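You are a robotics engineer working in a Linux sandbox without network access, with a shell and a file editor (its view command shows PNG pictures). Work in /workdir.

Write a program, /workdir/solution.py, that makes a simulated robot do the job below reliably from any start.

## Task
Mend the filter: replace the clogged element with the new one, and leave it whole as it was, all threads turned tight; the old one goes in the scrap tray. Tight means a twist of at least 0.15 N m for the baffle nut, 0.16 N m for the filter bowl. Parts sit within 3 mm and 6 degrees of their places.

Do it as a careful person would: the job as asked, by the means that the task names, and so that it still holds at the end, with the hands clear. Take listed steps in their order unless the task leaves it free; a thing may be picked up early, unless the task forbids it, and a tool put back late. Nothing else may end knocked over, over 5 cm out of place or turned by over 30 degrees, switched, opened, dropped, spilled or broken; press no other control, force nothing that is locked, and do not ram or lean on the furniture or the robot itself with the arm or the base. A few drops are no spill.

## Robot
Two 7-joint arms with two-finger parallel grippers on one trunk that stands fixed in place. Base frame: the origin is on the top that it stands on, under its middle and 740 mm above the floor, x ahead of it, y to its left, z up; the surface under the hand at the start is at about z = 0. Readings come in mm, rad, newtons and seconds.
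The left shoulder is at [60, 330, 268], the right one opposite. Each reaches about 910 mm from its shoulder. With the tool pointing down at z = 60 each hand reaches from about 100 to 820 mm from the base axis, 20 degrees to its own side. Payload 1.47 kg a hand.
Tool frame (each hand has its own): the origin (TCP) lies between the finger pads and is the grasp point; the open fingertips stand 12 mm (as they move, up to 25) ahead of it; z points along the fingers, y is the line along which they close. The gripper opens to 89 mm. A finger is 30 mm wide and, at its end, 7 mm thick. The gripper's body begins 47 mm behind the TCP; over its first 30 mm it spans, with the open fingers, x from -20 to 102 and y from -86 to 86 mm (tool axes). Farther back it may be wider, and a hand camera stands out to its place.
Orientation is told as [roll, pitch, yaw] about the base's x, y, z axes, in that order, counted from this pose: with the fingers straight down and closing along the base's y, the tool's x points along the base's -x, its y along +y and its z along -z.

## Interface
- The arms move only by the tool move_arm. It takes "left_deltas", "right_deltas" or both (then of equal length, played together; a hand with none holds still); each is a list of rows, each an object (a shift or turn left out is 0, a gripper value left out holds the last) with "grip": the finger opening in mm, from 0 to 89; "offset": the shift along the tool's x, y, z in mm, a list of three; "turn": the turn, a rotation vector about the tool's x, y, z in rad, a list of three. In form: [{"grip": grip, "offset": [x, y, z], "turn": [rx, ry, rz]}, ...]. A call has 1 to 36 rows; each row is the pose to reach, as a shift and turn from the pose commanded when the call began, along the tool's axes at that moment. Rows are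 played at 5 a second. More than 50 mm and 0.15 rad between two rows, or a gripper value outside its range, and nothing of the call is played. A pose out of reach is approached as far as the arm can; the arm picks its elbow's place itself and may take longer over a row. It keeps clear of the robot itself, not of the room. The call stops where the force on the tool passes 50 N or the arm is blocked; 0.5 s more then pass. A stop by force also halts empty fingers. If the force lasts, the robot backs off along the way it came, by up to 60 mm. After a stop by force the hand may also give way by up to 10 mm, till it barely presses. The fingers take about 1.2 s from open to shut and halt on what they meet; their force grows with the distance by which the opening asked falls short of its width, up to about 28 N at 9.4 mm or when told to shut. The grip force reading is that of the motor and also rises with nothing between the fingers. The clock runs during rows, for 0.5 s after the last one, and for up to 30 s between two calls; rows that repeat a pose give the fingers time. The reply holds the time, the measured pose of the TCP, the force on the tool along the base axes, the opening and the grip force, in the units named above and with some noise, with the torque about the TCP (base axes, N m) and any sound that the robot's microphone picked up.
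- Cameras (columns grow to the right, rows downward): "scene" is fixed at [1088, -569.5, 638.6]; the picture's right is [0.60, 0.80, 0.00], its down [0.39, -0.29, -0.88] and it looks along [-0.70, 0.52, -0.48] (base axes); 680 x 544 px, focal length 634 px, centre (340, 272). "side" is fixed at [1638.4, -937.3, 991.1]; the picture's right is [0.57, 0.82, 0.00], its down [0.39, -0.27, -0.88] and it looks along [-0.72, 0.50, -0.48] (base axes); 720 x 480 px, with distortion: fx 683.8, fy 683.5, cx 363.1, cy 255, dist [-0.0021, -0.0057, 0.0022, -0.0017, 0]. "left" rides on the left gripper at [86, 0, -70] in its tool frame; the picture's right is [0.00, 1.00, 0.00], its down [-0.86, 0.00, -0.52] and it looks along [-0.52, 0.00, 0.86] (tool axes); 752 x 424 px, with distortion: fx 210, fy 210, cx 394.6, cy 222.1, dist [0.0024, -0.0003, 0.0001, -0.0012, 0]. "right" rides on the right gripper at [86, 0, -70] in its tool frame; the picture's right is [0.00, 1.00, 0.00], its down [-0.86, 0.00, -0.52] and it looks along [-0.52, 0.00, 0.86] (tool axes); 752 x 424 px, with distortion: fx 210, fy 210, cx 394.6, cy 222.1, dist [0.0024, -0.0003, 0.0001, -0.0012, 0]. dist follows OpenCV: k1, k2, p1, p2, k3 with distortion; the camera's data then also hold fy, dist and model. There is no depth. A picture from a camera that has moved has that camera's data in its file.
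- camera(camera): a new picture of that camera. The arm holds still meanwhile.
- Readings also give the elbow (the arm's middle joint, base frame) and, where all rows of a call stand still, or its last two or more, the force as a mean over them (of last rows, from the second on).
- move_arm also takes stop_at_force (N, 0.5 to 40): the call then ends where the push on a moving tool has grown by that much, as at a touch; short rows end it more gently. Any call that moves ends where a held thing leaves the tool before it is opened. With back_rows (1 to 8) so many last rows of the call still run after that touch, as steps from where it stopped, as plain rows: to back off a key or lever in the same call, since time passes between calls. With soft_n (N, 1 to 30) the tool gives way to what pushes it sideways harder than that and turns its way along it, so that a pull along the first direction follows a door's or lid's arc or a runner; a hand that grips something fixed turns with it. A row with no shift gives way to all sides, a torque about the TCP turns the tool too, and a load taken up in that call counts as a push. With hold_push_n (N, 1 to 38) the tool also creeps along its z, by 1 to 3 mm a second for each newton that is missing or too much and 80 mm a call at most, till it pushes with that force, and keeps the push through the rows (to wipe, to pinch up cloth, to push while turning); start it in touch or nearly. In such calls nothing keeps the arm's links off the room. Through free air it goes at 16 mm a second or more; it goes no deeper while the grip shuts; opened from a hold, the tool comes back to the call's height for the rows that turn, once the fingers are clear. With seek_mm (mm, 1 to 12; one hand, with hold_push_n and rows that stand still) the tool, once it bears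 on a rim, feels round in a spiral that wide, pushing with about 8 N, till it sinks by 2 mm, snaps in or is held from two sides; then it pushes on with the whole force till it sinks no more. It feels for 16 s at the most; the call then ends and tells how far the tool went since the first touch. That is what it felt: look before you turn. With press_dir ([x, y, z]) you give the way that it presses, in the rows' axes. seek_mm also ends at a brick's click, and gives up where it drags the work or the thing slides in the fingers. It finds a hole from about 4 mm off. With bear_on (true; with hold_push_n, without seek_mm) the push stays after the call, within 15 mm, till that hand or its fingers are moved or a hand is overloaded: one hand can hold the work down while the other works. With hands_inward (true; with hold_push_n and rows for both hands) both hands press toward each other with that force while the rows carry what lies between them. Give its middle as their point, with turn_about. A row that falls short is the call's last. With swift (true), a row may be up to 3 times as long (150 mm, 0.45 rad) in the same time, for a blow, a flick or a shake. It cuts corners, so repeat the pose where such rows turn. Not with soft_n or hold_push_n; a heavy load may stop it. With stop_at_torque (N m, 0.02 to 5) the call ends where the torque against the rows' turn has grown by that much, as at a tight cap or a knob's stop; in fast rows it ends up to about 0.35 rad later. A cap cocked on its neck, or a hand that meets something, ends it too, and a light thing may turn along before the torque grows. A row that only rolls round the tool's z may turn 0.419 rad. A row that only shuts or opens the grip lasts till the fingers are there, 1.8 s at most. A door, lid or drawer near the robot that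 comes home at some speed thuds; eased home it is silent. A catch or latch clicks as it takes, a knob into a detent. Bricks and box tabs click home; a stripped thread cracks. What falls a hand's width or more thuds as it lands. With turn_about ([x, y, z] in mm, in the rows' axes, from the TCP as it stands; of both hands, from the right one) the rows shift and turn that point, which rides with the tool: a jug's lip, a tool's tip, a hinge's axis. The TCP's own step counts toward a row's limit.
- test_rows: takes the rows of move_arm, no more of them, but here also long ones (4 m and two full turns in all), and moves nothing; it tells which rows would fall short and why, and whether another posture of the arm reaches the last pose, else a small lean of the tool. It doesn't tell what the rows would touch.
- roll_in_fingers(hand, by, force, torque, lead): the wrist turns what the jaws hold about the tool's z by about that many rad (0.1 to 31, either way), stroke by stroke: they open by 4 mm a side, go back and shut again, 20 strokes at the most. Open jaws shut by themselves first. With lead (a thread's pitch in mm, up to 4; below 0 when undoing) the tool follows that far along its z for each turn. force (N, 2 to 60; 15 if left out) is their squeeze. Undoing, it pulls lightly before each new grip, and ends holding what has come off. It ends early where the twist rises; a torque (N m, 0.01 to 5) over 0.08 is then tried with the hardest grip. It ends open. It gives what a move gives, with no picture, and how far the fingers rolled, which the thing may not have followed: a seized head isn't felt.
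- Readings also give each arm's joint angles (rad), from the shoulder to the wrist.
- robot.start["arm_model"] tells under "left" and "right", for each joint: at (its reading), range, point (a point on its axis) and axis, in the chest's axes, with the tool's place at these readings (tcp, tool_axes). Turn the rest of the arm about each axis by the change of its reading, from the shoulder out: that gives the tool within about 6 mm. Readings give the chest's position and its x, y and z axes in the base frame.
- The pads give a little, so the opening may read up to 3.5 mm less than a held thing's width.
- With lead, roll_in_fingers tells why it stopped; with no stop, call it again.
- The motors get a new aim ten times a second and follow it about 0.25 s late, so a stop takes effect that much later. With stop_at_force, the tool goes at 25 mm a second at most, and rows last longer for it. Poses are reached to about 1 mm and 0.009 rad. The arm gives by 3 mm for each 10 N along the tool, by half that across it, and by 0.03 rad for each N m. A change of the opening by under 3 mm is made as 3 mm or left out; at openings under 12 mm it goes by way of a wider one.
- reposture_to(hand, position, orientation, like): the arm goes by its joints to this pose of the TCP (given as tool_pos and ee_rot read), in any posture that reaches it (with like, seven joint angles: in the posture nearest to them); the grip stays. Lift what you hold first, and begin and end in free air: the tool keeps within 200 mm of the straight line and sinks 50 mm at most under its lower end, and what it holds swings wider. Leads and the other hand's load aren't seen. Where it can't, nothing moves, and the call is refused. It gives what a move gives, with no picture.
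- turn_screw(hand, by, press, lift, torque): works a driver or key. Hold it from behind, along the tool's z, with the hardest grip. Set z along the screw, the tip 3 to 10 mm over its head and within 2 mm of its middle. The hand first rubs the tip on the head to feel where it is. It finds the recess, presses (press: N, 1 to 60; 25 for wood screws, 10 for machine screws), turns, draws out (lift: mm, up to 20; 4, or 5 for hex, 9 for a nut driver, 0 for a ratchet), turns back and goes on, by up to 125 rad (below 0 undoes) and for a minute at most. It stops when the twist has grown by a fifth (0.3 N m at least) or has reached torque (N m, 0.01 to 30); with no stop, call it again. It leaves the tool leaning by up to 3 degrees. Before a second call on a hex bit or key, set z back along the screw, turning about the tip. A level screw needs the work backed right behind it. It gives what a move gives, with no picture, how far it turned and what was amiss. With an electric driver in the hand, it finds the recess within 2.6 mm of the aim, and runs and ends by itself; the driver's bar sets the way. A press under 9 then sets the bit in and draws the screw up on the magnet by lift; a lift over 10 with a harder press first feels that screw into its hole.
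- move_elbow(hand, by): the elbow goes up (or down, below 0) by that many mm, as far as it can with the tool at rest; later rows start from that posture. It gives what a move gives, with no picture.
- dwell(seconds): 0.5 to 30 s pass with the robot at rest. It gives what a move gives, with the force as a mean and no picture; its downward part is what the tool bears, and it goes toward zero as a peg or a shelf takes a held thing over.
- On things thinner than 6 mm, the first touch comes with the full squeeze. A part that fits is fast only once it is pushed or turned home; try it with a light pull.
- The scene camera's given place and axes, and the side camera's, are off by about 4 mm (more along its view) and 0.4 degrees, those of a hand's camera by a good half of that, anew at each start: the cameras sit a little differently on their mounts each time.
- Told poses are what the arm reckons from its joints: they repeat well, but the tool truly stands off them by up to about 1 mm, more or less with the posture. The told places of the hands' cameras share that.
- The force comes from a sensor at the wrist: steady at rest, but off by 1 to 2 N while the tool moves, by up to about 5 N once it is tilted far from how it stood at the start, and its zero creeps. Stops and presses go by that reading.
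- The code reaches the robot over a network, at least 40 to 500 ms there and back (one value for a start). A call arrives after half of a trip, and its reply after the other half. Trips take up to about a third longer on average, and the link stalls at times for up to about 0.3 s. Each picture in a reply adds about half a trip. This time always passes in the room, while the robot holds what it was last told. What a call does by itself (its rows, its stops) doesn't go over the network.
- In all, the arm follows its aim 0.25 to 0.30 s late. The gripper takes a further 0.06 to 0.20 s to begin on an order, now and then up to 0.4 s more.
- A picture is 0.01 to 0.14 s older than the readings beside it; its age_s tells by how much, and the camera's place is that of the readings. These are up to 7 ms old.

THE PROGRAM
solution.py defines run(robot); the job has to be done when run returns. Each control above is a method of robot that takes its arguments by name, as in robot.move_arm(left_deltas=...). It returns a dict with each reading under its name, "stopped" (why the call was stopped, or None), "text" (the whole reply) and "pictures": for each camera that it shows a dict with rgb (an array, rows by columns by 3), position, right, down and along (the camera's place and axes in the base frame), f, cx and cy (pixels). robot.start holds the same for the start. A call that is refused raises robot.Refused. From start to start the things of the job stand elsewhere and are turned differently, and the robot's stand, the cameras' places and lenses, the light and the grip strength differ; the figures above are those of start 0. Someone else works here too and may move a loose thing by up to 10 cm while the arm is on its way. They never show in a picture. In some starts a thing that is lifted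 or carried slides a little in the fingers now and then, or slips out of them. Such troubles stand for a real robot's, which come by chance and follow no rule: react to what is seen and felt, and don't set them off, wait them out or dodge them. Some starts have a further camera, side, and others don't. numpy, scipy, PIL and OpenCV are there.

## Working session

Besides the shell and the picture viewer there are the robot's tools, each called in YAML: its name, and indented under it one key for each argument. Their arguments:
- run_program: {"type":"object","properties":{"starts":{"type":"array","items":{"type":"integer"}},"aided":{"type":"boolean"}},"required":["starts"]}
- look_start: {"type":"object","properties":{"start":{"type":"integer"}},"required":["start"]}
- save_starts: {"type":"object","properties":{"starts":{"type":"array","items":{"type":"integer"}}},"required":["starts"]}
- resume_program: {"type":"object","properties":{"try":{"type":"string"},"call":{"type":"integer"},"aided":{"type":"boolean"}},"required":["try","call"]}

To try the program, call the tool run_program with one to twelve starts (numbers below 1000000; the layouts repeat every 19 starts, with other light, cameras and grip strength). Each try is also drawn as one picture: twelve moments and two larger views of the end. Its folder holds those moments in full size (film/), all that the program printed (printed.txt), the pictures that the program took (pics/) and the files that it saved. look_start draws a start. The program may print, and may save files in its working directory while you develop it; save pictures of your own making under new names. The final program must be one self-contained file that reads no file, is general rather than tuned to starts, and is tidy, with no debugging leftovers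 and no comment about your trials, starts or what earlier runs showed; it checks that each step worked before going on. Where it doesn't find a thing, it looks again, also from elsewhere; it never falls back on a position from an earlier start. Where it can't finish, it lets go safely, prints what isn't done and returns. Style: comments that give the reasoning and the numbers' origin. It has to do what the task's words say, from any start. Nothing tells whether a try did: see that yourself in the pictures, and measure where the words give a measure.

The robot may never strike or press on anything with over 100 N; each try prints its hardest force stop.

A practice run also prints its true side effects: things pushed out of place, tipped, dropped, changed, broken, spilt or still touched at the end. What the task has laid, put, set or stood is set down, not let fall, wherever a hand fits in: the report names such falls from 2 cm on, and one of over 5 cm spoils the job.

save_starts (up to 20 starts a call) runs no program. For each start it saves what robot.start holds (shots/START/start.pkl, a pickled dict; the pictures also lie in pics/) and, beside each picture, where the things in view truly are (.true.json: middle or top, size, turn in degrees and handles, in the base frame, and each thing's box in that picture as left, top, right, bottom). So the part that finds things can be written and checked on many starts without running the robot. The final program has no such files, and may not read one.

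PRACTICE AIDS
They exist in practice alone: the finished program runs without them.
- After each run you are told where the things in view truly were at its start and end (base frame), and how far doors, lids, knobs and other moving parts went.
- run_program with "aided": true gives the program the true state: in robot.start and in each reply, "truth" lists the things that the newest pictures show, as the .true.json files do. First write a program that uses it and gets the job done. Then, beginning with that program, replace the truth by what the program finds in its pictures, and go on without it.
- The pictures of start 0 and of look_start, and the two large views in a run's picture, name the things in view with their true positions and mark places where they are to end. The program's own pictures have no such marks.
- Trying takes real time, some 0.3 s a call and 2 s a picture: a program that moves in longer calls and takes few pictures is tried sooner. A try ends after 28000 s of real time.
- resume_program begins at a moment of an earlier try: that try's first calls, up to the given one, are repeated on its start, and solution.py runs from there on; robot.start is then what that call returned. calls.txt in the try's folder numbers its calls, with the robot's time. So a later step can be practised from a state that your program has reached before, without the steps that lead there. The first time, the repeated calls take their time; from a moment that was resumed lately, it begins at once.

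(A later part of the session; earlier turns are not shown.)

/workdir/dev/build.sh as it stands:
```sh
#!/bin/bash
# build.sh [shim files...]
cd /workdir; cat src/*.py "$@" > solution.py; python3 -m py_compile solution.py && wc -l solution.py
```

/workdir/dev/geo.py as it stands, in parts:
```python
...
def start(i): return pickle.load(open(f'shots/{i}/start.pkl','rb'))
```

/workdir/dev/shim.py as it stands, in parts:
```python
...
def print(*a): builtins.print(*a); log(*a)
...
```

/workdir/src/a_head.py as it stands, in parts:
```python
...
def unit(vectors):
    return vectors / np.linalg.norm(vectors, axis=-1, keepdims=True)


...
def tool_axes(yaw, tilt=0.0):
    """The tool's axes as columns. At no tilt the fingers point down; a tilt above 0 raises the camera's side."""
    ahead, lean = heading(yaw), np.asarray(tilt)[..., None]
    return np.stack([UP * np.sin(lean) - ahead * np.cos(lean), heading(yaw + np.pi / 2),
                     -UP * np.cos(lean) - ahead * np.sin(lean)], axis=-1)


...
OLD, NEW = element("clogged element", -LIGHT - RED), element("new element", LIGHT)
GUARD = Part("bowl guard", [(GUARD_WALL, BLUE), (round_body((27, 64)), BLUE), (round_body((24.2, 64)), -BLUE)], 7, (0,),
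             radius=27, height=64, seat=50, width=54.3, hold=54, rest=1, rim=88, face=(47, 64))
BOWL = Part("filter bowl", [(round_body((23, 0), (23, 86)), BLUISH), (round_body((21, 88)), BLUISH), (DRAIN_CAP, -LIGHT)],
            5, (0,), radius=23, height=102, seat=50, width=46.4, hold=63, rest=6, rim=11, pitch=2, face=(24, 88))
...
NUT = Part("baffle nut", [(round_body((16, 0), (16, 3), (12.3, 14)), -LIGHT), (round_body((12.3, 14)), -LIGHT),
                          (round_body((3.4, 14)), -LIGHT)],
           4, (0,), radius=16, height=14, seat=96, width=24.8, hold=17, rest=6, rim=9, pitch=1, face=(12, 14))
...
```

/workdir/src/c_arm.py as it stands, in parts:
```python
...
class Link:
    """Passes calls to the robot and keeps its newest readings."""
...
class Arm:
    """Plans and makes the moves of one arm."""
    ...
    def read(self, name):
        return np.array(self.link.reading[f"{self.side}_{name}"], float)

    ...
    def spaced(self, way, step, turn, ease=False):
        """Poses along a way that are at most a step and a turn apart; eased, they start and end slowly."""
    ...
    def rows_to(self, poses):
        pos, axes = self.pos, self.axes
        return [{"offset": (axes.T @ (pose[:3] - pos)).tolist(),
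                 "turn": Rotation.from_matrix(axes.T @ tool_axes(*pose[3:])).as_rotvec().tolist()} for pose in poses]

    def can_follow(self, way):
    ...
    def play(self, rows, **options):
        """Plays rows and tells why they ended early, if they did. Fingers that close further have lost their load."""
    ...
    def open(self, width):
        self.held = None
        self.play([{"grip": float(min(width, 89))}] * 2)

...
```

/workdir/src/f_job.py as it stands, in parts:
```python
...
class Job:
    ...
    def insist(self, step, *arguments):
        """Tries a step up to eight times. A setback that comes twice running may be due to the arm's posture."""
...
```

```bash
cd /workdir; cp -r src dev/src_024; for s in 79 82 83 87; do echo == $s; grep -nE "search filter|fit filter \[|go_to|Setback|search leaflet" runs/024_start$s/log.txt | head -24 | cut -c1-170; done; grep -h "fit filter \[" runs/024_*/log.txt | cut -c1-150
```

```text
== 79
3:-- go_to [253.18, 38.14, 540.0] 540.0 0.99 -> True cpu 0.0
5:-- go_to [363.81, -503.78, 540.0] 540.0 0.6 -> True cpu 0.0
8:   search leaflet 96768 [400.05, -24.43, 0.0, 5.44, 0.0] s=0.73
9:   search filter 90250 [169.48, -182.23, 0.0, 2.38, 0.0] s=0.50
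12:-- go_to [169.48, -182.23, 0.0, 2.38, 0.0] 245 3.2 -> False cpu 0.0
13:-- go_to [169.48, -182.23, 0.0, 2.38, 0.0] 180 4.3 -> False cpu 0.0
16:-- go_to [169.48, -182.23, 0.0, 2.38, 0.0] 195 2.1 -> True cpu 0.0
19:-- go_to [169.48, -182.23, 0.0, 2.38, 0.0] 260 1.0 -> True cpu 0.0
21:Setback: can't make out the filter from near by.
25:-- go_to [363.81, -503.78, 540.0] 540.0 3.14 -> True cpu 0.0
27:-- go_to [253.18, 38.14, 540.0] 540.0 3.14 -> True cpu 0.0
30:   search filter 90250 [172.9, -183.58, 0.0, 2.36, 0.0] s=0.58
32:-- go_to [172.9, -183.58, 0.0, 2.36, 0.0] 245 3.2 -> True cpu 0.0
35:-- go_to [172.9, -183.58, 0.0, 2.36, 0.0] 180 4.3 -> True cpu 0.0
38:-- go_to [172.9, -183.58, 0.0, 2.36, 0.0] 195 2.1 -> True cpu 0.0
41:-- go_to [172.9, -183.58, 0.0, 2.36, 0.0] 260 1.0 -> True cpu 0.0
43:   search filter 250 [173.01, -181.86, 0.0, 2.35, 0.0] s=0.58
44:   fit filter [172.42, -182.38, 0.0, 2.36, 0.0, -0.44, 0.28, 3.71, -0.0, 0.0, -0.0] d [-0.59, -0.53, 0.0] s=0.59
228:Setback: the fingers missed the baffle nut.
240:Setback: the baffle nut isn't where it was.
247:-- go_to [332.11, -161.75, 238.3] 260 3.14 -> True cpu 0.0
396:-- go_to [363.81, -503.78, 540.0] 540.0 3.15 -> True cpu 0.0
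== 82
3:-- go_to [329.95, 107.23, 540.0] 540.0 0.69 -> True cpu 0.0
5:-- go_to [393.51, -436.17, 540.0] 540.0 0.6 -> True cpu 0.0
8:   search leaflet 96768 [493.44, -98.96, 0.0, 4.88, 0.0] s=0.73
9:   search filter 90250 [189.15, -150.66, 0.0, 1.58, 0.0] s=0.57
12:-- go_to [189.15, -150.66, 0.0, 1.58, 0.0] 245 3.2 -> False cpu 0.0
13:-- go_to [189.15, -150.66, 0.0, 1.58, 0.0] 180 4.3 -> False cpu 0.0
15:-- go_to [189.15, -150.66, 0.0, 1.58, 0.0] 195 2.1 -> True cpu 0.0
18:-- go_to [189.15, -150.66, 0.0, 1.58, 0.0] 260 1.0 -> True cpu 0.0
20:Setback: can't make out the filter from near by.
24:-- go_to [393.51, -436.17, 540.0] 540.0 3.14 -> True cpu 0.0
26:-- go_to [329.95, 107.23, 540.0] 540.0 3.14 -> True cpu 0.0
29:   search filter 90250 [195.07, -149.84, 0.0, 1.57, 0.0] s=0.58
31:-- go_to [195.07, -149.84, 0.0, 1.57, 0.0] 245 3.2 -> True cpu 0.0
34:-- go_to [195.07, -149.84, 0.0, 1.57, 0.0] 180 4.3 -> True cpu 0.0
37:-- go_to [195.07, -149.84, 0.0, 1.57, 0.0] 195 2.1 -> True cpu 0.0
40:-- go_to [195.07, -149.84, 0.0, 1.57, 0.0] 260 1.0 -> True cpu 0.0
42:   search filter 250 [192.82, -148.88, 0.0, 1.57, 0.0] s=0.57
43:   fit filter [192.66, -149.43, 0.0, 1.58, 0.0, -0.14, 0.53, 1.2, -0.0, -0.0, -0.0] d [-0.16, -0.55, 0.0] s=0.60
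337:-- go_to [393.51, -436.17, 540.0] 540.0 3.14 -> True cpu 0.0
== 83
3:-- go_to [266.35, 47.3, 540.0] 540.0 0.94 -> True cpu 0.0
5:-- go_to [396.84, -425.09, 540.0] 540.0 0.6 -> True cpu 0.0
8:   search leaflet 96768 [431.47, 28.63, 0.0, 5.39, 0.0] s=0.80
9:   search filter 90250 [276.8, -147.27, 0.0, 2.38, 0.0] s=0.57
12:-- go_to [276.8, -147.27, 0.0, 2.38, 0.0] 245 3.2 -> False cpu 0.0
13:-- go_to [276.8, -147.27, 0.0, 2.38, 0.0] 180 4.3 -> False cpu 0.0
15:-- go_to [276.8, -147.27, 0.0, 2.38, 0.0] 195 2.1 -> True cpu 0.0
18:-- go_to [276.8, -147.27, 0.0, 2.38, 0.0] 260 1.0 -> True cpu 0.0
20:Setback: can't make out the filter from near by.
24:-- go_to [396.84, -425.09, 540.0] 540.0 3.14 -> True cpu 0.0
26:-- go_to [266.35, 47.3, 540.0] 540.0 3.14 -> True cpu 0.0
29:   search filter 90250 [275.88, -146.45, 0.0, 2.35, 0.0] s=0.61
31:-- go_to [275.88, -146.45, 0.0, 2.35, 0.0] 245 3.2 -> True cpu 0.0
34:-- go_to [275.88, -146.45, 0.0, 2.35, 0.0] 180 4.3 -> True cpu 0.0
37:-- go_to [275.88, -146.45, 0.0, 2.35, 0.0] 195 2.1 -> True cpu 0.0
40:-- go_to [275.88, -146.45, 0.0, 2.35, 0.0] 260 1.0 -> True cpu 0.0
42:   search filter 250 [277.41, -146.89, 0.0, 2.36, 0.0] s=0.63
43:   fit filter [277.69, -146.97, 0.0, 2.36, 0.0, 0.24, 0.26, 0.25, -0.0, 0.0, 0.0] d [0.28, -0.08, 0.0] s=0.61
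337:-- go_to [396.84, -425.09, 540.0] 540.0 3.15 -> True cpu 0.0
== 87
3:-- go_to [252.87, 37.94, 540.0] 540.0 0.99 -> True cpu 0.0
5:-- go_to [352.09, -522.83, 540.0] 540.0 0.6 -> True cpu 0.0
8:   search leaflet 96768 [466.24, -73.8, 0.0, 5.46, 0.0] s=0.76
9:   search filter 90250 [312.06, -181.62, 0.0, 2.36, 0.0] s=0.58
12:-- go_to [312.06, -181.62, 0.0, 2.36, 0.0] 245 3.2 -> False cpu 0.0
13:-- go_to [312.06, -181.62, 0.0, 2.36, 0.0] 180 4.3 -> False cpu 0.0
15:-- go_to [312.06, -181.62, 0.0, 2.36, 0.0] 195 2.1 -> True cpu 0.0
18:-- go_to [312.06, -181.62, 0.0, 2.36, 0.0] 260 1.0 -> True cpu 0.0
20:Setback: can't make out the filter from near by.
24:-- go_to [352.09, -522.83, 540.0] 540.0 3.14 -> True cpu 0.0
26:-- go_to [252.87, 37.94, 540.0] 540.0 3.14 -> True cpu 0.0
29:   search filter 90250 [312.96, -182.95, 0.0, 2.25, 0.0] s=0.55
31:-- go_to [312.96, -182.95, 0.0, 2.25, 0.0] 245 3.2 -> True cpu 0.0
34:-- go_to [312.96, -182.95, 0.0, 2.25, 0.0] 180 4.3 -> True cpu 0.0
37:-- go_to [312.96, -182.95, 0.0, 2.25, 0.0] 195 2.1 -> True cpu 0.0
40:-- go_to [312.96, -182.95, 0.0, 2.25, 0.0] 260 1.0 -> True cpu 0.0
42:   search filter 250 [313.8, -180.97, 0.0, 2.36, 0.0] s=0.63
43:   fit filter [312.83, -181.31, 0.0, 2.36, 0.0, -0.2, 1.38, -1.25, -0.0, 0.0, -0.0] d [-0.97, -0.34, 0.0] s=0.61
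191:   search filter bowl 2091 [512.05, -339.39, 0.0, 0.0, 0.0] s=0.42
355:-- go_to [352.09, -522.83, 540.0] 540.0 3.14 -> True cpu 0.0
   fit filter [500.25, -56.59, 0.0, -0.0, 0.0, 1.72, 0.41, -3.95, -0.0, -0.0, -0.0] d [2.11, -1.38, 0.0] s=0.64
   fit filter [206.4, -76.21, 0.0, 2.37, 0.0, 1.71, 2.07, -2.77, -0.0, -0.0, 0.0] d [1.17, -1.93, 0.0] s=0.62
   fit filter [600.45, 57.5, 0.0, 0.01, 0.0, 1.76, 0.61, -0.37, -0.0, 0.0, 0.0] d [-1.07, -1.4, 0.0] s=0.61
   fit filter [172.42, -182.38, 0.0, 2.36, 0.0, -0.44, 0.28, 3.71, -0.0, 0.0, -0.0] d [-0.59, -0.53, 0.0] s=0.59
   fit filter [312.95, -181.62, 0.0, 2.36, 0.0, 0.96, 0.35, -0.11, -0.0, -0.0, -0.0] d [0.47, -1.09, 0.0] s=0.62
   fit filter [600.5, 57.01, 0.0, -0.0, 0.0, 1.8, -0.59, 0.17, -0.0, -0.0, -0.0] d [0.13, -2.65, 0.0] s=0.61
   fit filter [192.66, -149.43, 0.0, 1.58, 0.0, -0.14, 0.53, 1.2, -0.0, -0.0, -0.0] d [-0.16, -0.55, 0.0] s=0.60
   fit filter [277.69, -146.97, 0.0, 2.36, 0.0, 0.24, 0.26, 0.25, -0.0, 0.0, 0.0] d [0.28, -0.08, 0.0] s=0.61
   fit filter [599.48, 56.77, 0.0, 3.14, 0.0, 0.54, -0.21, 2.02, -0.0, 0.0, 0.0] d [0.17, -0.23, 0.0] s=0.62
   fit filter [599.8, 57.28, 0.0, 0.0, 0.0, 3.17, -0.49, 0.36, -0.0, -0.0, -0.0] d [-1.03, -3.55, 0.0] s=0.61
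   fit filter [241.74, -111.56, 0.0, 2.36, 0.0, -0.68, -0.44, -1.36, -0.0, -0.0, -0.0] d [0.59, 0.87, 0.0] s=0.60
   fit filter [312.83, -181.31, 0.0, 2.36, 0.0, -0.2, 1.38, -1.25, -0.0, 0.0, -0.0] d [-0.97, -0.34, 0.0] s=0.61
```

```bash
cd /workdir; grep -E "SLIDE|unwind|CPU" runs/024_*/log.txt | cut -c10-150 | sed 's/.log.txt//' ; grep -c seek runs/024_*/log.txt
```

```text
start76:   SLIDE new element [-0.26, 0.14, 0.03] high -0.1
start76:   SLIDE baffle nut [0.12, -0.15, -0.65] high 1.1
start76:   SLIDE filter bowl [-0.71, 0.35, 1.08] high 1.2
start76:   SLIDE bowl guard [-0.39, 0.21, 1.13] high 0.5
start76:CPU 19.529917624
start77:   SLIDE new element [-0.18, 0.44, -1.14] high 0.4
start77:   SLIDE baffle nut [0.02, -0.14, -0.62] high -0.2
start77:   SLIDE filter bowl [-0.57, -0.33, 1.21] high 0.7
start77:   SLIDE bowl guard [-0.45, -0.59, 0.81] high 0.7
start77:CPU 16.927335786
start78:   SLIDE new element [-0.01, 0.65, -1.45] high -0.4
start78:   SLIDE baffle nut [-0.08, -0.38, 0.24] high 0.2
start78:   SLIDE filter bowl [-0.25, 0.56, 0.46] high 0.2
start78:   SLIDE bowl guard [-0.07, 0.36, -0.56] high -0.2
start78:CPU 26.268754393
start79:   SLIDE new element [0.02, 0.1, -0.2] high 0.0
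start79:   SLIDE baffle nut [-0.02, 0.25, 0.02] high 0.8
start79:   SLIDE filter bowl [-0.13, -0.08, 6.27] high 6.3
start79:   SLIDE bowl guard [0.11, -0.24, 0.26] high 0.4
start79:CPU 22.56867146
start80:   SLIDE new element [-0.32, 0.31, 0.08] high 0.4
start80:   SLIDE baffle nut [-0.05, -0.39, -0.63] high 0.1
start80:   SLIDE filter bowl [-0.52, -0.51, 3.71] high 3.5
start80:   SLIDE bowl guard [-0.21, -0.42, 0.63] high 0.5
start80:CPU 31.034910524
start81:   SLIDE new element [0.01, -0.02, 0.58] high 0.6
start81:   SLIDE baffle nut [0.05, 0.12, 0.22] high -0.2
start81:   SLIDE filter bowl [-0.07, 0.22, 0.44] high 0.2
start81:   SLIDE bowl guard [-0.03, -0.4, 0.31] high 0.0
start81:CPU 18.864288775
start82:   SLIDE new element [-0.03, 0.23, 0.31] high -0.3
start82:   SLIDE baffle nut [-0.02, -0.12, 0.33] high 0.8
start82:   SLIDE filter bowl [0.15, -0.03, 0.7] high 0.1
start82:   SLIDE bowl guard [-0.2, 0.37, 1.4] high 1.1
start82:CPU 17.133053487
start83:   SLIDE new element [-0.27, -0.37, -0.01] high 0.2
start83:   SLIDE baffle nut [0.09, 0.29, 0.5] high 0.5
start83:   SLIDE filter bowl [-0.18, 0.01, 0.93] high 0.9
start83:   SLIDE bowl guard [-0.4, -0.29, 0.13] high 0.6
start83:CPU 20.171947594
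start84:   SLIDE new element [0.1, 0.4, 0.27] high 0.0
start84:   SLIDE baffle nut [0.08, 0.18, -0.2] high -0.1
start84:   SLIDE filter bowl [-0.31, 0.28, -0.03] high 0.2
start84:   SLIDE bowl guard [0.06, 0.18, 0.95] high 0.2
start84:CPU 25.650766994
start85:   SLIDE new element [-0.07, -0.72, 0.12] high 0.0
start85:   SLIDE baffle nut [0.01, -0.25, -0.42] high -0.6
start85:   SLIDE filter bowl [-0.55, 0.06, 0.46] high 0.8
start85:   SLIDE bowl guard [-0.29, 0.17, -0.19] high 0.4
start85:CPU 20.352245146
start86:   SLIDE new element [-0.08, 0.1, -0.28] high 0.3
start86:   SLIDE baffle nut [-0.03, -0.63, -0.41] high 0.4
start86:   SLIDE filter bowl [-0.17, -0.24, 0.54] high 0.5
start86:   SLIDE bowl guard [0.12, -0.39, 0.17] high 0.0
start86:CPU 23.999645834
start87:   SLIDE new element [-0.16, -0.1, -0.14] high -0.1
start87:   SLIDE baffle nut [-0.04, 0.2, -0.09] high -0.2
start87:   SLIDE filter bowl [-0.29, 0.24, 0.71] high 0.4
start87:   SLIDE bowl guard [-0.28, -0.36, 0.49] high 0.9
start87:CPU 24.875064041
runs/024_start76/log.txt:0
runs/024_start77/log.txt:0
runs/024_start78/log.txt:0
runs/024_start79/log.txt:0
runs/024_start80/log.txt:0
runs/024_start81/log.txt:0
runs/024_start82/log.txt:0
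runs/024_start83/log.txt:0
runs/024_start84/log.txt:0
runs/024_start85/log.txt:0
runs/024_start86/log.txt:0
runs/024_start87/log.txt:0
```

```bash
cd /workdir; head -16 runs/024_start83/calls.txt; python3 - <<'E'
def sub(path, old, new):
    s = open(path).read(); assert s.count(old) == 1, (path, s.count(old), old[:60]); open(path, 'w').write(s.replace(old, new))
sub('src/c_arm.py', '''        pos, axes = self.pos, self.axes
        return [{"offset": (axes.T @ (pose[:3] - pos)).tolist(),
                 "turn": Rotation.from_matrix(axes.T @ tool_axes(*pose[3:])).as_rotvec().tolist()} for pose in poses]
''', '''        """Rows for these poses. A turn goes on growing past half a turn, or the arm would take the other way round."""
        pos, axes, rows, last = self.pos, self.axes, [], np.zeros(3)
        for pose in poses:
            turn = Rotation.from_matrix(axes.T @ tool_axes(*pose[3:])).as_rotvec()
            last = turn if np.linalg.norm(turn - last) < np.pi else turn - 2 * np.pi * unit(turn)
            rows.append({"offset": (axes.T @ (pose[:3] - pos)).tolist(), "turn": last.tolist()})
        return rows
''')
E
cat > dev/exp_goto.py <<'E'


_ask = Link.ask
def ask(self, control, **k):
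    r = _ask(self, control, **k)
    if control == 'test_rows': print(np.round(list(k.values())[0][-1]['turn'], 2), r['text'][:300])
    return r
Link.ask = ask
Job.mend = lambda self: self.insist(self.get_bearings)
Job.withdraw = lambda self: None
E
dev/build.sh dev/shim.py dev/exp_goto.py
```

```text
1 0.2 s test_rows
2 2.5 s move_arm
3 2.7 s test_rows
4 5.5 s move_arm
5 5.7 s camera
6 6.0 s camera
7 13.7 s test_rows
8 13.8 s test_rows
9 14.0 s test_rows
10 21.0 s move_arm
11 21.2 s camera
12 21.5 s test_rows
13 25.3 s move_arm
14 25.4 s camera
15 25.8 s test_rows
16 30.1 s move_arm
1222 solution.py
```

run_program:
  starts: [83,79]
  aided: true

```text
start 83: the program ran to its end; ended at 38 s after 19 calls; force stops 0; side effects: none; picture: runs/025_start83/film.png
truly, at the start (base frame, mm): new element middle [514.0, -351.0, 17.0], turned 170.0 degrees; baffle nut middle [278.0, -146.0, 103.0], turned -45.0 degrees; filter bowl middle [278.0, -146.0, 101.0], turned -45.0 degrees; bowl guard middle [278.0, -146.0, 82.0], turned -45.0 degrees; clogged element middle [278.0, -146.0, 79.0], turned -45.0 degrees; filter scrap top [180.0, 86.0, 4.0], turned -81.0 degrees; leaflet middle [510.0, 89.0, 133.0], turned -51.0 degrees; scrap tray middle [180.0, 86.0, 15.0], turned -81.0 degrees
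truly, at the end (base frame, mm): new element middle [514.0, -351.0, 17.0], turned 170.0 degrees; baffle nut middle [278.0, -146.0, 103.0], turned -45.0 degrees; filter bowl middle [278.0, -146.0, 101.0], turned -45.0 degrees; bowl guard middle [278.0, -146.0, 82.0], turned -45.0 degrees; clogged element middle [278.0, -146.0, 79.0], turned -45.0 degrees; filter scrap top [180.0, 86.0, 4.0], turned -81.0 degrees; scrap tray middle [180.0, 86.0, 15.0], turned -81.0 degrees; leaflet middle [510.0, 89.0, 133.0], turned -51.0 degrees
[-0.  0.  0.] every row is in reach
[ 0.    0.   -0.32] every row is in reach
[-0.   -0.   -3.58] every row is in reach
[ 0.    0.   -1.11] every row is in reach
[-0.   0.   2.2] every row is in reach
[ 0.   -0.    1.11] every row is in reach
The filter is mended.

start 79: the program ran to its end; ended at 37 s after 19 calls; force stops 0; side effects: none; picture: runs/025_start79/film.png
truly, at the start (base frame, mm): new element middle [369.0, -247.0, 17.0], turned -152.0 degrees; baffle nut middle [172.0, -182.0, 103.0], turned -45.0 degrees; filter bowl middle [172.0, -182.0, 101.0], turned -45.0 degrees; bowl guard middle [172.0, -182.0, 82.0], turned -45.0 degrees; clogged element middle [172.0, -182.0, 79.0], turned -45.0 degrees; filter scrap top [108.0, 106.0, 4.0], turned -74.0 degrees; leaflet middle [474.0, 41.0, 133.0], turned -48.0 degrees
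truly, at the end (base frame, mm): new element middle [369.0, -247.0, 17.0], turned -152.0 degrees; baffle nut middle [172.0, -182.0, 103.0], turned -45.0 degrees; filter bowl middle [172.0, -182.0, 101.0], turned -45.0 degrees; bowl guard middle [172.0, -182.0, 82.0], turned -45.0 degrees; clogged element middle [172.0, -182.0, 79.0], turned -45.0 degrees; filter scrap top [108.0, 106.0, 4.0], turned -74.0 degrees; scrap tray middle [108.0, 106.0, 15.0], turned -74.0 degrees; leaflet middle [474.0, 41.0, 133.0], turned -48.0 degrees
[-0.  0.  0.] every row is in reach
[ 0.    0.   -0.08] every row is in reach
[ 0.01 -0.   -4.05] every row is in reach
[-0.  -0.  -1.1] every row is in reach
[-0.   0.   2.2] every row is in reach
[-0.   -0.01  1.1 ] every row is in reach
The filter is mended.
```

```bash
cd /workdir
dev/build.sh dev/shim.py
```

```text
1212 solution.py
```

run_program:
  starts: [88,89,90,91,92,93,94,107,108,109,110,111]
  aided: true

```text
start 88: the program ran to its end; ended at 923 s after 194 calls; force stops 0; side effects: none; picture: runs/026_start88/film.png
truly, at the start (base frame, mm): new element middle [623.0, -99.0, 17.0], turned -146.0 degrees; baffle nut middle [500.0, -57.0, 103.0], turned 0.0 degrees; filter bowl middle [500.0, -57.0, 101.0], turned 0.0 degrees; bowl guard middle [500.0, -57.0, 82.0], turned 0.0 degrees; clogged element middle [500.0, -57.0, 79.0], turned 0.0 degrees; filter scrap top [206.0, -23.0, 4.0], turned -13.0 degrees; leaflet middle [582.0, 218.0, 133.0], turned 8.0 degrees; scrap tray middle [206.0, -23.0, 15.0], turned -13.0 degrees
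truly, at the end (base frame, mm): new element middle [500.0, -57.0, 79.0], turned -137.0 degrees; baffle nut middle [500.0, -57.0, 103.0], turned 154.0 degrees; filter bowl middle [500.0, -57.0, 101.0], turned 3.0 degrees; bowl guard middle [500.0, -57.0, 82.0], turned 0.0 degrees; clogged element middle [208.0, -21.0, 21.0], turned 32.0 degrees; filter scrap top [206.0, -23.0, 4.0], turned -13.0 degrees
The filter is mended.

start 89: the program ran to its end; ended at 990 s after 221 calls; force stops 0; side effects: none; picture: runs/026_start89/film.png
truly, at the start (base frame, mm): new element middle [457.0, -343.0, 17.0], turned 13.0 degrees; baffle nut middle [207.0, -217.0, 103.0], turned -45.0 degrees; filter bowl middle [207.0, -217.0, 101.0], turned -45.0 degrees; bowl guard middle [207.0, -217.0, 82.0], turned -45.0 degrees; clogged element middle [207.0, -217.0, 79.0], turned -45.0 degrees; filter scrap top [104.0, 102.0, 4.0], turned -67.0 degrees; leaflet middle [511.0, -69.0, 133.0], turned -32.0 degrees
truly, at the end (base frame, mm): new element middle [208.0, -217.0, 79.0], turned 178.0 degrees; baffle nut middle [207.0, -217.0, 103.0], turned 121.0 degrees; filter bowl middle [207.0, -217.0, 101.0], turned -77.0 degrees; bowl guard middle [207.0, -217.0, 82.0], turned -41.0 degrees; clogged element middle [105.0, 100.0, 21.0], turned -34.0 degrees; filter scrap top [104.0, 102.0, 4.0], turned -67.0 degrees
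Setback: the fingers missed the bowl guard.
The filter is mended.

start 90: the program ran to its end; ended at 969 s after 198 calls; force stops 0; side effects: none; picture: runs/026_start90/film.png
truly, at the start (base frame, mm): new element middle [425.0, -104.0, 17.0], turned 89.0 degrees; baffle nut middle [313.0, -182.0, 103.0], turned -45.0 degrees; filter bowl middle [313.0, -182.0, 101.0], turned -45.0 degrees; bowl guard middle [313.0, -182.0, 82.0], turned -45.0 degrees; clogged element middle [313.0, -182.0, 79.0], turned -45.0 degrees; filter scrap top [203.0, -32.0, 4.0], turned -60.0 degrees; leaflet middle [633.0, -49.0, 133.0], turned -43.0 degrees
truly, at the end (base frame, mm): new element middle [313.0, -182.0, 79.0], turned 88.0 degrees; baffle nut middle [313.0, -182.0, 103.0], turned 96.0 degrees; filter bowl middle [313.0, -182.0, 101.0], turned -85.0 degrees; bowl guard middle [313.0, -182.0, 82.0], turned -44.0 degrees; clogged element middle [200.0, -33.0, 21.0], turned -28.0 degrees; filter scrap top [203.0, -32.0, 4.0], turned -60.0 degrees
The filter is mended.

start 91: the program ran to its end; ended at 914 s after 206 calls; force stops 0; side effects: none; picture: runs/026_start91/film.png
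truly, at the start (base frame, mm): new element middle [415.0, 123.0, 17.0], turned -167.0 degrees; baffle nut middle [600.0, 57.0, 103.0], turned -180.0 degrees; filter bowl middle [600.0, 57.0, 101.0], turned 180.0 degrees; bowl guard middle [600.0, 57.0, 82.0], turned 180.0 degrees; clogged element middle [600.0, 57.0, 79.0], turned -180.0 degrees; filter scrap top [865.0, 147.0, 4.0], turned 150.0 degrees; leaflet middle [593.0, -217.0, 133.0], turned 165.0 degrees
truly, at the end (base frame, mm): new element middle [600.0, 57.0, 79.0], turned -165.0 degrees; baffle nut middle [600.0, 57.0, 103.0], turned -13.0 degrees; filter bowl middle [600.0, 57.0, 101.0], turned 179.0 degrees; bowl guard middle [600.0, 57.0, 82.0], turned 179.0 degrees; clogged element middle [850.0, 159.0, 21.0], turned -165.0 degrees; filter scrap top [865.0, 147.0, 4.0], turned 150.0 degrees
The filter is mended.

start 92: the program ran to its end; ended at 995 s after 200 calls; force stops 0; side effects: none; picture: runs/026_start92/film.png
truly, at the start (base frame, mm): new element middle [657.0, 134.0, 17.0], turned -49.0 degrees; baffle nut middle [600.0, 57.0, 103.0], turned 180.0 degrees; filter bowl middle [600.0, 57.0, 101.0], turned 180.0 degrees; bowl guard middle [600.0, 57.0, 82.0], turned 180.0 degrees; clogged element middle [600.0, 57.0, 79.0], turned 180.0 degrees; filter scrap top [888.0, 127.0, 4.0], turned 147.0 degrees
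truly, at the end (base frame, mm): new element middle [600.0, 57.0, 79.0], turned 14.0 degrees; baffle nut middle [600.0, 57.0, 103.0], turned -12.0 degrees; filter bowl middle [600.0, 57.0, 101.0], turned 0.0 degrees; bowl guard middle [600.0, 57.0, 82.0], turned 178.0 degrees; clogged element middle [870.0, 139.0, 21.0], turned -165.0 degrees; filter scrap top [888.0, 127.0, 4.0], turned 147.0 degrees
The filter is mended.

start 93: the program ran to its end; ended at 899 s after 197 calls; force stops 0; side effects: none; picture: runs/026_start93/film.png
truly, at the start (base frame, mm): new element middle [215.0, -222.0, 17.0], turned 127.0 degrees; baffle nut middle [193.0, 50.0, 103.0], turned -90.0 degrees; filter bowl middle [193.0, 50.0, 101.0], turned -90.0 degrees; bowl guard middle [193.0, 50.0, 82.0], turned -90.0 degrees; clogged element middle [193.0, 50.0, 79.0], turned -90.0 degrees; filter scrap top [217.0, 221.0, 4.0], turned -113.0 degrees; leaflet middle [508.0, -39.0, 133.0], turned -89.0 degrees; scrap tray middle [217.0, 221.0, 15.0], turned -113.0 degrees
truly, at the end (base frame, mm): new element middle [193.0, 49.0, 79.0], turned 136.0 degrees; baffle nut middle [193.0, 50.0, 103.0], turned 58.0 degrees; filter bowl middle [193.0, 50.0, 101.0], turned 89.0 degrees; bowl guard middle [193.0, 50.0, 82.0], turned -89.0 degrees; clogged element middle [218.0, 222.0, 21.0], turned -61.0 degrees; filter scrap top [217.0, 221.0, 4.0], turned -113.0 degrees
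The filter is mended.

start 94: the program ran to its end; ended at 920 s after 231 calls; force stops 0; side effects: none; picture: runs/026_start94/film.png
truly, at the start (base frame, mm): new element middle [194.0, -278.0, 17.0], turned -4.0 degrees; baffle nut middle [193.0, -50.0, 103.0], turned -90.0 degrees; filter bowl middle [193.0, -50.0, 101.0], turned -90.0 degrees; bowl guard middle [193.0, -50.0, 82.0], turned -90.0 degrees; clogged element middle [193.0, -50.0, 79.0], turned -90.0 degrees; filter scrap top [284.0, 227.0, 4.0], turned -55.0 degrees; leaflet middle [501.0, -48.0, 133.0], turned -93.0 degrees
truly, at the end (base frame, mm): new element middle [193.0, -51.0, 79.0], turned 22.0 degrees; baffle nut middle [193.0, -50.0, 103.0], turned 57.0 degrees; filter bowl middle [193.0, -50.0, 101.0], turned 90.0 degrees; bowl guard middle [193.0, -50.0, 82.0], turned -91.0 degrees; clogged element middle [284.0, 228.0, 21.0], turned -104.0 degrees; filter scrap top [284.0, 227.0, 4.0], turned -55.0 degrees
The filter is mended.

start 107: the program ran to its end; ended at 935 s after 206 calls; force stops 0; side effects: none; picture: runs/026_start107/film.png
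truly, at the start (base frame, mm): new element middle [623.0, -99.0, 17.0], turned -146.0 degrees; baffle nut middle [500.0, -57.0, 103.0], turned 0.0 degrees; filter bowl middle [500.0, -57.0, 101.0], turned 0.0 degrees; bowl guard middle [500.0, -57.0, 82.0], turned 0.0 degrees; clogged element middle [500.0, -57.0, 79.0], turned 0.0 degrees; filter scrap top [206.0, -23.0, 4.0], turned -13.0 degrees; leaflet middle [582.0, 218.0, 133.0], turned 8.0 degrees; scrap tray middle [206.0, -23.0, 15.0], turned -13.0 degrees
truly, at the end (base frame, mm): new element middle [500.0, -57.0, 79.0], turned -137.0 degrees; baffle nut middle [500.0, -57.0, 103.0], turned 154.0 degrees; filter bowl middle [500.0, -57.0, 101.0], turned -176.0 degrees; bowl guard middle [500.0, -57.0, 82.0], turned 2.0 degrees; clogged element middle [203.0, -23.0, 21.0], turned 32.0 degrees; filter scrap top [206.0, -23.0, 4.0], turned -13.0 degrees
The filter is mended.

start 108: the program ran to its end; ended at 1025 s after 230 calls; force stops 0; side effects: none; picture: runs/026_start108/film.png
truly, at the start (base frame, mm): new element middle [457.0, -343.0, 17.0], turned 13.0 degrees; baffle nut middle [207.0, -217.0, 103.0], turned -45.0 degrees; filter bowl middle [207.0, -217.0, 101.0], turned -45.0 degrees; bowl guard middle [207.0, -217.0, 82.0], turned -45.0 degrees; clogged element middle [207.0, -217.0, 79.0], turned -45.0 degrees; filter scrap top [104.0, 102.0, 4.0], turned -67.0 degrees; leaflet middle [511.0, -69.0, 133.0], turned -32.0 degrees
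truly, at the end (base frame, mm): new element middle [207.0, -217.0, 79.0], turned 179.0 degrees; baffle nut middle [207.0, -217.0, 103.0], turned 103.0 degrees; filter bowl middle [207.0, -217.0, 101.0], turned -41.0 degrees; bowl guard middle [207.0, -217.0, 82.0], turned -47.0 degrees; clogged element middle [104.0, 102.0, 21.0], turned -34.0 degrees; filter scrap top [104.0, 102.0, 4.0], turned -67.0 degrees
Setback: the baffle nut slipped out of the fingers.
The filter is mended.

start 109: the program ran to its end; ended at 890 s after 196 calls; force stops 0; side effects: none; picture: runs/026_start109/film.png
truly, at the start (base frame, mm): new element middle [425.0, -104.0, 17.0], turned 89.0 degrees; baffle nut middle [313.0, -182.0, 103.0], turned -45.0 degrees; filter bowl middle [313.0, -182.0, 101.0], turned -45.0 degrees; bowl guard middle [313.0, -182.0, 82.0], turned -45.0 degrees; clogged element middle [313.0, -182.0, 79.0], turned -45.0 degrees; filter scrap top [203.0, -32.0, 4.0], turned -60.0 degrees; leaflet middle [633.0, -49.0, 133.0], turned -43.0 degrees
truly, at the end (base frame, mm): new element middle [313.0, -182.0, 79.0], turned 88.0 degrees; baffle nut middle [313.0, -182.0, 103.0], turned 114.0 degrees; filter bowl middle [313.0, -182.0, 101.0], turned 134.0 degrees; bowl guard middle [313.0, -182.0, 82.0], turned -44.0 degrees; clogged element middle [202.0, -32.0, 21.0], turned -28.0 degrees; filter scrap top [203.0, -32.0, 4.0], turned -60.0 degrees
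The filter is mended.

start 110: the program ran to its end; ended at 995 s after 218 calls; force stops 0; side effects: none; picture: runs/026_start110/film.png
truly, at the start (base frame, mm): new element middle [415.0, 123.0, 17.0], turned -167.0 degrees; baffle nut middle [600.0, 57.0, 103.0], turned 180.0 degrees; filter bowl middle [600.0, 57.0, 101.0], turned 180.0 degrees; bowl guard middle [600.0, 57.0, 82.0], turned 180.0 degrees; clogged element middle [600.0, 57.0, 79.0], turned 180.0 degrees; filter scrap top [866.0, 147.0, 4.0], turned 150.0 degrees; leaflet middle [593.0, -217.0, 133.0], turned 165.0 degrees
truly, at the end (base frame, mm): new element middle [601.0, 57.0, 79.0], turned -164.0 degrees; baffle nut middle [600.0, 57.0, 103.0], turned -11.0 degrees; filter bowl middle [600.0, 57.0, 101.0], turned -1.0 degrees; bowl guard middle [600.0, 57.0, 82.0], turned 179.0 degrees; clogged element middle [849.0, 154.0, 21.0], turned -156.0 degrees; filter scrap top [866.0, 147.0, 4.0], turned 150.0 degrees
Setback: the baffle nut slipped out of the fingers.
The filter is mended.

start 111: the program ran to its end; ended at 916 s after 196 calls; force stops 0; side effects: none; picture: runs/026_start111/film.png
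truly, at the start (base frame, mm): new element middle [657.0, 134.0, 17.0], turned -49.0 degrees; baffle nut middle [600.0, 57.0, 103.0], turned 180.0 degrees; filter bowl middle [600.0, 57.0, 101.0], turned 180.0 degrees; bowl guard middle [600.0, 57.0, 82.0], turned 180.0 degrees; clogged element middle [600.0, 57.0, 79.0], turned 180.0 degrees; filter scrap top [888.0, 127.0, 4.0], turned 147.0 degrees
truly, at the end (base frame, mm): new element middle [600.0, 57.0, 79.0], turned 6.0 degrees; baffle nut middle [600.0, 57.0, 103.0], turned -13.0 degrees; filter bowl middle [600.0, 57.0, 101.0], turned 162.0 degrees; bowl guard middle [600.0, 57.0, 82.0], turned 179.0 degrees; clogged element middle [872.0, 137.0, 21.0], turned -166.0 degrees; filter scrap top [888.0, 127.0, 4.0], turned 147.0 degrees
The filter is mended.
```

```bash
cd /workdir
for r in 024_start79 024_start80 026_start89 026_start108 026_start110; do echo == $r; grep -nE -B4 -A7 "Setback: the (fingers missed|baffle nut slipped|new element slipped)" runs/$r/log.txt | cut -c1-135 | grep -vE "shot|>> (back_off|locate)"; done
```

```text
== 024_start79
224-   fit baffle nut [332.75, -162.16, 0.0, 0.0, 0.0] d [0.19, 0.3, 0.0] s=0.63
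225-  541.8 r move [332.8, -162.1, 55.7] roll=3.15 t=0.00 w=48.7 F=[0.0, 0.6, 0.0] J=[0.7, -0.2, -0.0] 
226-  544.0 r move [332.5, -162.3, 29.2] roll=3.14 t=0.00 w=48.7 F=[0.3, 0.5, 0.1] J=[0.7, -0.2, -0.0] 
227-  545.9 r move [332.6, -162.3, 29.3] roll=3.14 t=0.00 w=0.0 F=[0.2, 0.6, 0.0] J=[0.7, -0.2, -0.0] 
228:Setback: the fingers missed the baffle nut.
230-  547.3 r move [332.6, -162.3, 29.3] roll=3.14 t=0.00 w=14.0 F=[0.2, 0.4, 0.1] J=[0.7, -0.2, -0.0] 
231-  551.8 r move [333.8, -162.6, 249.6] roll=3.14 t=-0.00 w=14.0 F=[0.0, 0.5, -0.1] J=[0.7, -0.2, -0.1] 
232->> mount baffle nut
234->> pick right baffle nut _
235--- plan _ 120 48.8 -> [332.75, -162.16, 29.0, 3.69, 0.0] cpu 0.0
== 024_start80
115-  420.0 r move [313.1, -182.1, 153.8] roll=3.15 t=0.00 w=23.5 F=[-0.3, 0.1, 0.1] J=[0.8, -0.2, -0.2] 
116->> put_down right _
117--- plan _ 120 36.8 -> [372.95, -41.62, 29.0, 3.89, 0.0] cpu 0.0
118-  422.4 r move [371.4, -44.9, 149.9] roll=3.14 t=0.00 w=0.0 F=[-0.2, 0.2, 0.0] J=[0.9, -0.2, -0.0] ['heard: thud', 'stopped in row 
119:Setback: the baffle nut slipped out of the fingers.
121-  423.9 r move [371.9, -45.1, 149.6] roll=3.14 t=0.00 w=14.0 F=[-0.2, 0.2, 0.0] J=[0.9, -0.2, -0.0] 
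122-  426.3 r move [371.3, -45.0, 250.4] roll=3.14 t=0.00 w=14.0 F=[-0.1, 0.2, 0.0] J=[0.9, -0.2, -0.0] 
123->> set_aside baffle nut
125-  427.6 r move [371.4, -45.1, 260.3] roll=3.14 t=-0.00 w=80.0 F=[-0.2, 0.2, -0.2] J=[0.9, -0.1, -0.0] 
126--- go_to [371.33, -44.98, 238.4] 260 3.14 -> True cpu 0.0
--
204-   fit new element [425.03, -160.99] d [-0.24, 0.47, 0.0] s=0.50
205--- in_hand right [0.0, 0.0, 35.0] (2.5,2.5) -> [-0.02, -0.53, 35.0] cpu 0.1
206-  495.1 r move [424.8, -161.4, 133.3] roll=3.15 t=0.00 w=0.0 F=[0.1, 0.3, 0.1] J=[0.8, -0.3, -0.0] ['stopped in row 8 (right hand):
207:Setback: the new element slipped out of the fingers.
209-  496.6 r move [425.1, -161.2, 133.3] roll=3.15 t=0.00 w=14.0 F=[0.0, 0.1, -0.1] J=[0.8, -0.3, -0.0] 
210-  499.4 r move [425.1, -161.0, 249.9] roll=3.15 t=0.00 w=14.0 F=[0.0, 0.2, 0.0] J=[0.7, -0.3, -0.1] 
211->> mount new element
213-  501.1 r move [424.5, -161.3, 260.3] roll=3.14 t=0.00 w=88.8 F=[-0.1, 0.1, 0.0] J=[0.7, -0.3, -0.1] 
214--- go_to [425.11, -160.97, 237.9] 260 3.14 -> True cpu 0.0
== 026_start89
301-   fit bowl guard [327.93, -476.84, 0.0, 0.0, 0.0] d [-0.1, -0.84, 0.0] s=0.55
302-  921.8 r move [327.7, -476.5, 105.5] roll=3.16 t=-0.00 w=78.0 F=[0.1, 0.7, 0.2] J=[-0.2, -0.4, -0.2] 
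303-  924.8 r move [328.0, -477.0, 66.3] roll=3.15 t=-0.00 w=78.0 F=[0.0, 0.4, 0.2] J=[-0.1, -0.4, -0.2] 
304-  927.0 r move [328.1, -477.1, 66.4] roll=3.15 t=-0.00 w=0.0 F=[0.0, 0.3, 0.0] J=[-0.1, -0.4, -0.2] 
305:Setback: the fingers missed the bowl guard.
307-  928.6 r move [328.1, -477.1, 66.4] roll=3.15 t=-0.00 w=14.0 F=[0.0, 0.2, 0.2] J=[-0.1, -0.4, -0.2] 
308-  932.7 r move [327.8, -477.0, 249.8] roll=3.15 t=0.00 w=14.0 F=[-0.1, 0.5, 0.0] J=[-0.1, -0.3, -0.2] 
309->> mount bowl guard
311->> pick right bowl guard _
312--- plan _ 120 78.3 -> [327.93, -476.84, 66.0, 2.64, 0.0] cpu 0.0
== 026_start108
119--- review right None -> False cpu 0.2
120-  452.5 r move [187.2, -37.1, 59.2] roll=3.14 t=0.00 w=23.9 F=[-0.6, -0.4, 0.2] J=[1.2, 0.0, 0.0] 
121-  455.0 r move [188.4, -36.7, 37.3] roll=3.15 t=-0.00 w=24.4 F=[-0.4, -0.3, 0.2] J=[1.1, 0.0, -0.0] ["stopped in row 8 (right hand)
122-  456.0 r move [188.2, -36.6, 38.6] roll=3.15 t=-0.00 w=0.0 F=[-0.5, -0.5, 0.5] J=[1.1, 0.0, -0.0] ["stopped in row 1 (right hand):
123:Setback: the baffle nut slipped out of the fingers.
125-  458.0 r move [188.5, -36.2, 39.3] roll=3.15 t=-0.00 w=14.0 F=[-0.2, -0.1, 2.4] J=[1.1, 0.0, -0.0] 
126-  462.5 r move [189.0, -36.5, 249.2] roll=3.15 t=-0.00 w=14.0 F=[-0.4, -0.5, -0.1] J=[1.2, 0.0, 0.0] 
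127->> set_aside baffle nut
129-  464.2 r move [188.9, -36.6, 259.7] roll=3.13 t=-0.00 w=68.1 F=[-0.8, -0.4, 0.3] J=[1.1, 0.0, 0.0] 
130--- go_to [189.02, -36.54, 237.2] 260 3.14 -> True cpu 0.0
== 026_start110
119-   search new element 3694 [449.22, 202.68, 0.0, 0.0, 0.0] s=0.07
120--- review left None -> False cpu 0.7
121-  438.0 l move [459.3, 36.4, 59.3] roll=3.15 t=0.00 w=23.5 F=[0.5, 0.2, -0.2] J=[0.4, 0.2, -0.1] 
122-  440.4 l move [461.0, 36.1, 38.3] roll=3.14 t=0.00 w=0.0 F=[0.5, 0.4, -0.1] J=[0.4, 0.2, -0.1] ['stopped in row 7 (left hand): the
123:Setback: the baffle nut slipped out of the fingers.
125-  442.2 l move [461.1, 35.8, 39.3] roll=3.14 t=0.00 w=13.5 F=[0.4, -0.5, 2.0] J=[0.4, 0.2, -0.1] 
126-  446.7 l move [460.7, 35.8, 249.0] roll=3.14 t=0.00 w=14.0 F=[-0.2, 0.2, -0.4] J=[0.4, 0.2, -0.0] 
127->> set_aside baffle nut
129-  449.1 l move [460.7, 36.2, 260.4] roll=3.14 t=0.00 w=88.8 F=[0.2, 0.1, -0.2] J=[0.4, 0.2, -0.0] 
130--- go_to [460.76, 35.8, 237.0] 260 3.14 -> True cpu 0.0
```

```bash
cd /workdir; grep -hE "heard" runs/02[46]_*/log.txt | grep -oE "heard[^']*" | sort | uniq -c; echo; grep -E "heard: snap" runs/02[46]_*/log.txt | grep -oE "F=\[[^]]*\]" | awk -F, '{print $3}' | tr -d ']' | sort -n | tr '\n' ' '; echo; grep -E "height_of" runs/02[46]_*/log.txt | awk '{k=$1 $4 $5; v=$(NF-2); if (k in a) printf "%.1f ", v-a[k]; else a[k]=v}'; echo; grep -E "^-- roll .* (1|31) 30" runs/02[46]_*/log.txt | awk '{printf "%s%s", ($1==p?" ":"\n" substr($1,10,8) " "), $(8+1) ; p=$1}' | cut -c1-150 | sed 's/,the/T/g;s/[(),]//g'
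```

```text
     24 heard: pop
     24 heard: snap
      1 heard: thud

 17.3  17.5  18.3  18.5  18.6  18.8  19.1  19.2  19.4  19.4  19.5  19.7  19.7  20.2  20.2  20.3  21.1  21.2  21.3  21.3  22.5  22.8  23.5  24.1 
0.0 -0.2 -0.1 0.1 -0.3 -0.1 0.0 0.1 -0.1 0.0 -0.3 0.4 -0.3 -0.1 0.2 0.2 0.1 -0.2 0.1 -0.1 0.1 0.0 0.0 0.1 0.2 -0.1 -0.1 -0.1 0.2 -0.1 0.0 0.1 0.0 0.5 0.2 -0.2 0.4 0.0 -0.2 0.1 -0.2 -0.5 0.0 -0.1 -0.1 0.1 0.0 -0.1 

start76/ 18.5 15.71 6.34T 0.02T 1.0 18.5 0.02T 0.02T 0.02T
start77/ 19.2 15.71 2.34T 1.0 1.0 18.33T 0.02T 0.02T
start78/ 18.85 15.71 3.18T 0.02T 0.02T 17.94T 0.02T 0.0T
start79/ 18.68 15.36 3.72T 0.02T 0.98 18.15 0.37T 0.02T 0.02T
start80/ 19.2 15.71 2.32T 1.0 1.0 18.33T 0.02T 0.0T
start81/ 18.85 15.71 3.19T 0.02T 0.02T 17.99T 0.02T 0.02T
start82/ 19.55 15.53 2.79T 0.02T 0.02T 18.66T 0.02T 0.0T
start83/ 19.2 15.71 3.6T 0.59T 0.02T 18.31T 0.02T 0.02T
start84/ 18.85 15.71 3.19T 0.02T 0.02T 17.96T 0.02T 0.02T
start85/ 18.85 15.71 3.19T 0.16T 0.0T 17.96T 0.02T 0.02T
start86/ 19.2 15.71 3.16T 0.02T 0.02T 18.29T 0.02T 0.02T
start87/ 19.2 15.71 2.32T 0.02T 1.0 18.33T 0.02T 0.02T
start107 18.5 15.71 3.58T 0.02T 0.02T 18.5 0.02T 0.02T 0.02T
start108 18.85 15.36 3.7T 0.02T 1.0 18.15 0.35T 0.02T 0.02T
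start109 19.2 15.71 2.34T 1.0 0.02T 18.34T 0.02T 0.02T
start110 18.85 15.71 3.21T 0.02T 0.04T 17.99T 0.02T 0.0T
start111 18.85 15.71 3.18T 0.02T 0.02T 17.96T 0.02T 0.02T
start88/ 18.5 15.71 3.6T 0.49T 0.78T 18.5 0.02T 0.02T 0.02T
start89/ 18.85 15.36 3.25T 0.63T 1.0 18.33 0.18T 0.02T 0.02T
start90/ 19.2 15.71 3.19T 0.02T 0.02T 18.29T 0.02T 0.02T
start91/ 18.85 15.71 3.18T 0.0T 0.02T 17.94T 0.0T 0.0T
start92/ 18.85 15.71 3.18T 0.02T 0.02T 17.94T 0.02T 0.0T
start93/ 19.2 15.71 2.32T 0.02T 1.0 18.31T 0.02T 0.02T
start94/ 19.2 15.71 2.44T 0.02T 0.0T 18.33T 0.02T 0.02T
```

```bash
cd /workdir; cat > dev/drops.py <<'E'


# forced drops in mid-carry
_travel = Arm.travel
DROPS = {}
def travel(self, way, width):
    if 'rng' not in DROPS:
        DROPS['rng'] = rng = np.random.default_rng(int(self.link.robot.start['left_tool_pos'][0] * 10 + self.link.robot.start['right_tool_pos'][2] * 1000))
        DROPS['todo'] = [DROP_PARTS[i] for i in rng.permutation(len(DROP_PARTS))[:DROP_COUNT]]
    rng = DROPS['rng']
    if self.held and self.held in DROPS['todo'] and (self.held in (OLD, NEW) or self.held not in DROPS and rng.random() < .5 or self.held in DROPS):
        part = self.held
        DROPS['todo'].remove(part)
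        poses = self.spaced(way, 30, 0.13, ease=True)
        k = int(len(poses) * rng.uniform(0.15, 0.7))
        rows = self.rows_to(poses[:k + 4][:30])
        rows[min(k, len(rows) - 2)]['grip'] = part.width + 10
        rows += [dict(rows[-1], grip=part.width + 10)] * 2 + [dict(rows[-1], grip=0)] * 3
        try: self.play(rows)
        finally:
            self.link.robot.dwell(seconds=2)
            t = [t for t in self.link.robot.camera(camera='scene').get('truth', []) if t['name'] == part.name]
            print('DROPPED', part.name, 'from', np.round(poses[min(k + 1, len(poses) - 1)][:3]), 'to', t and (t[0]['centre'], t[0]['tilt']))
    if self.held: DROPS[self.held] = 1
    return _travel(self, way, width)
Arm.travel = travel
DROP_PARTS, DROP_COUNT = [GUARD, BOWL, NUT, OLD, NEW], 2
E
dev/build.sh dev/shim.py dev/drops.py
```

```text
1239 solution.py
```

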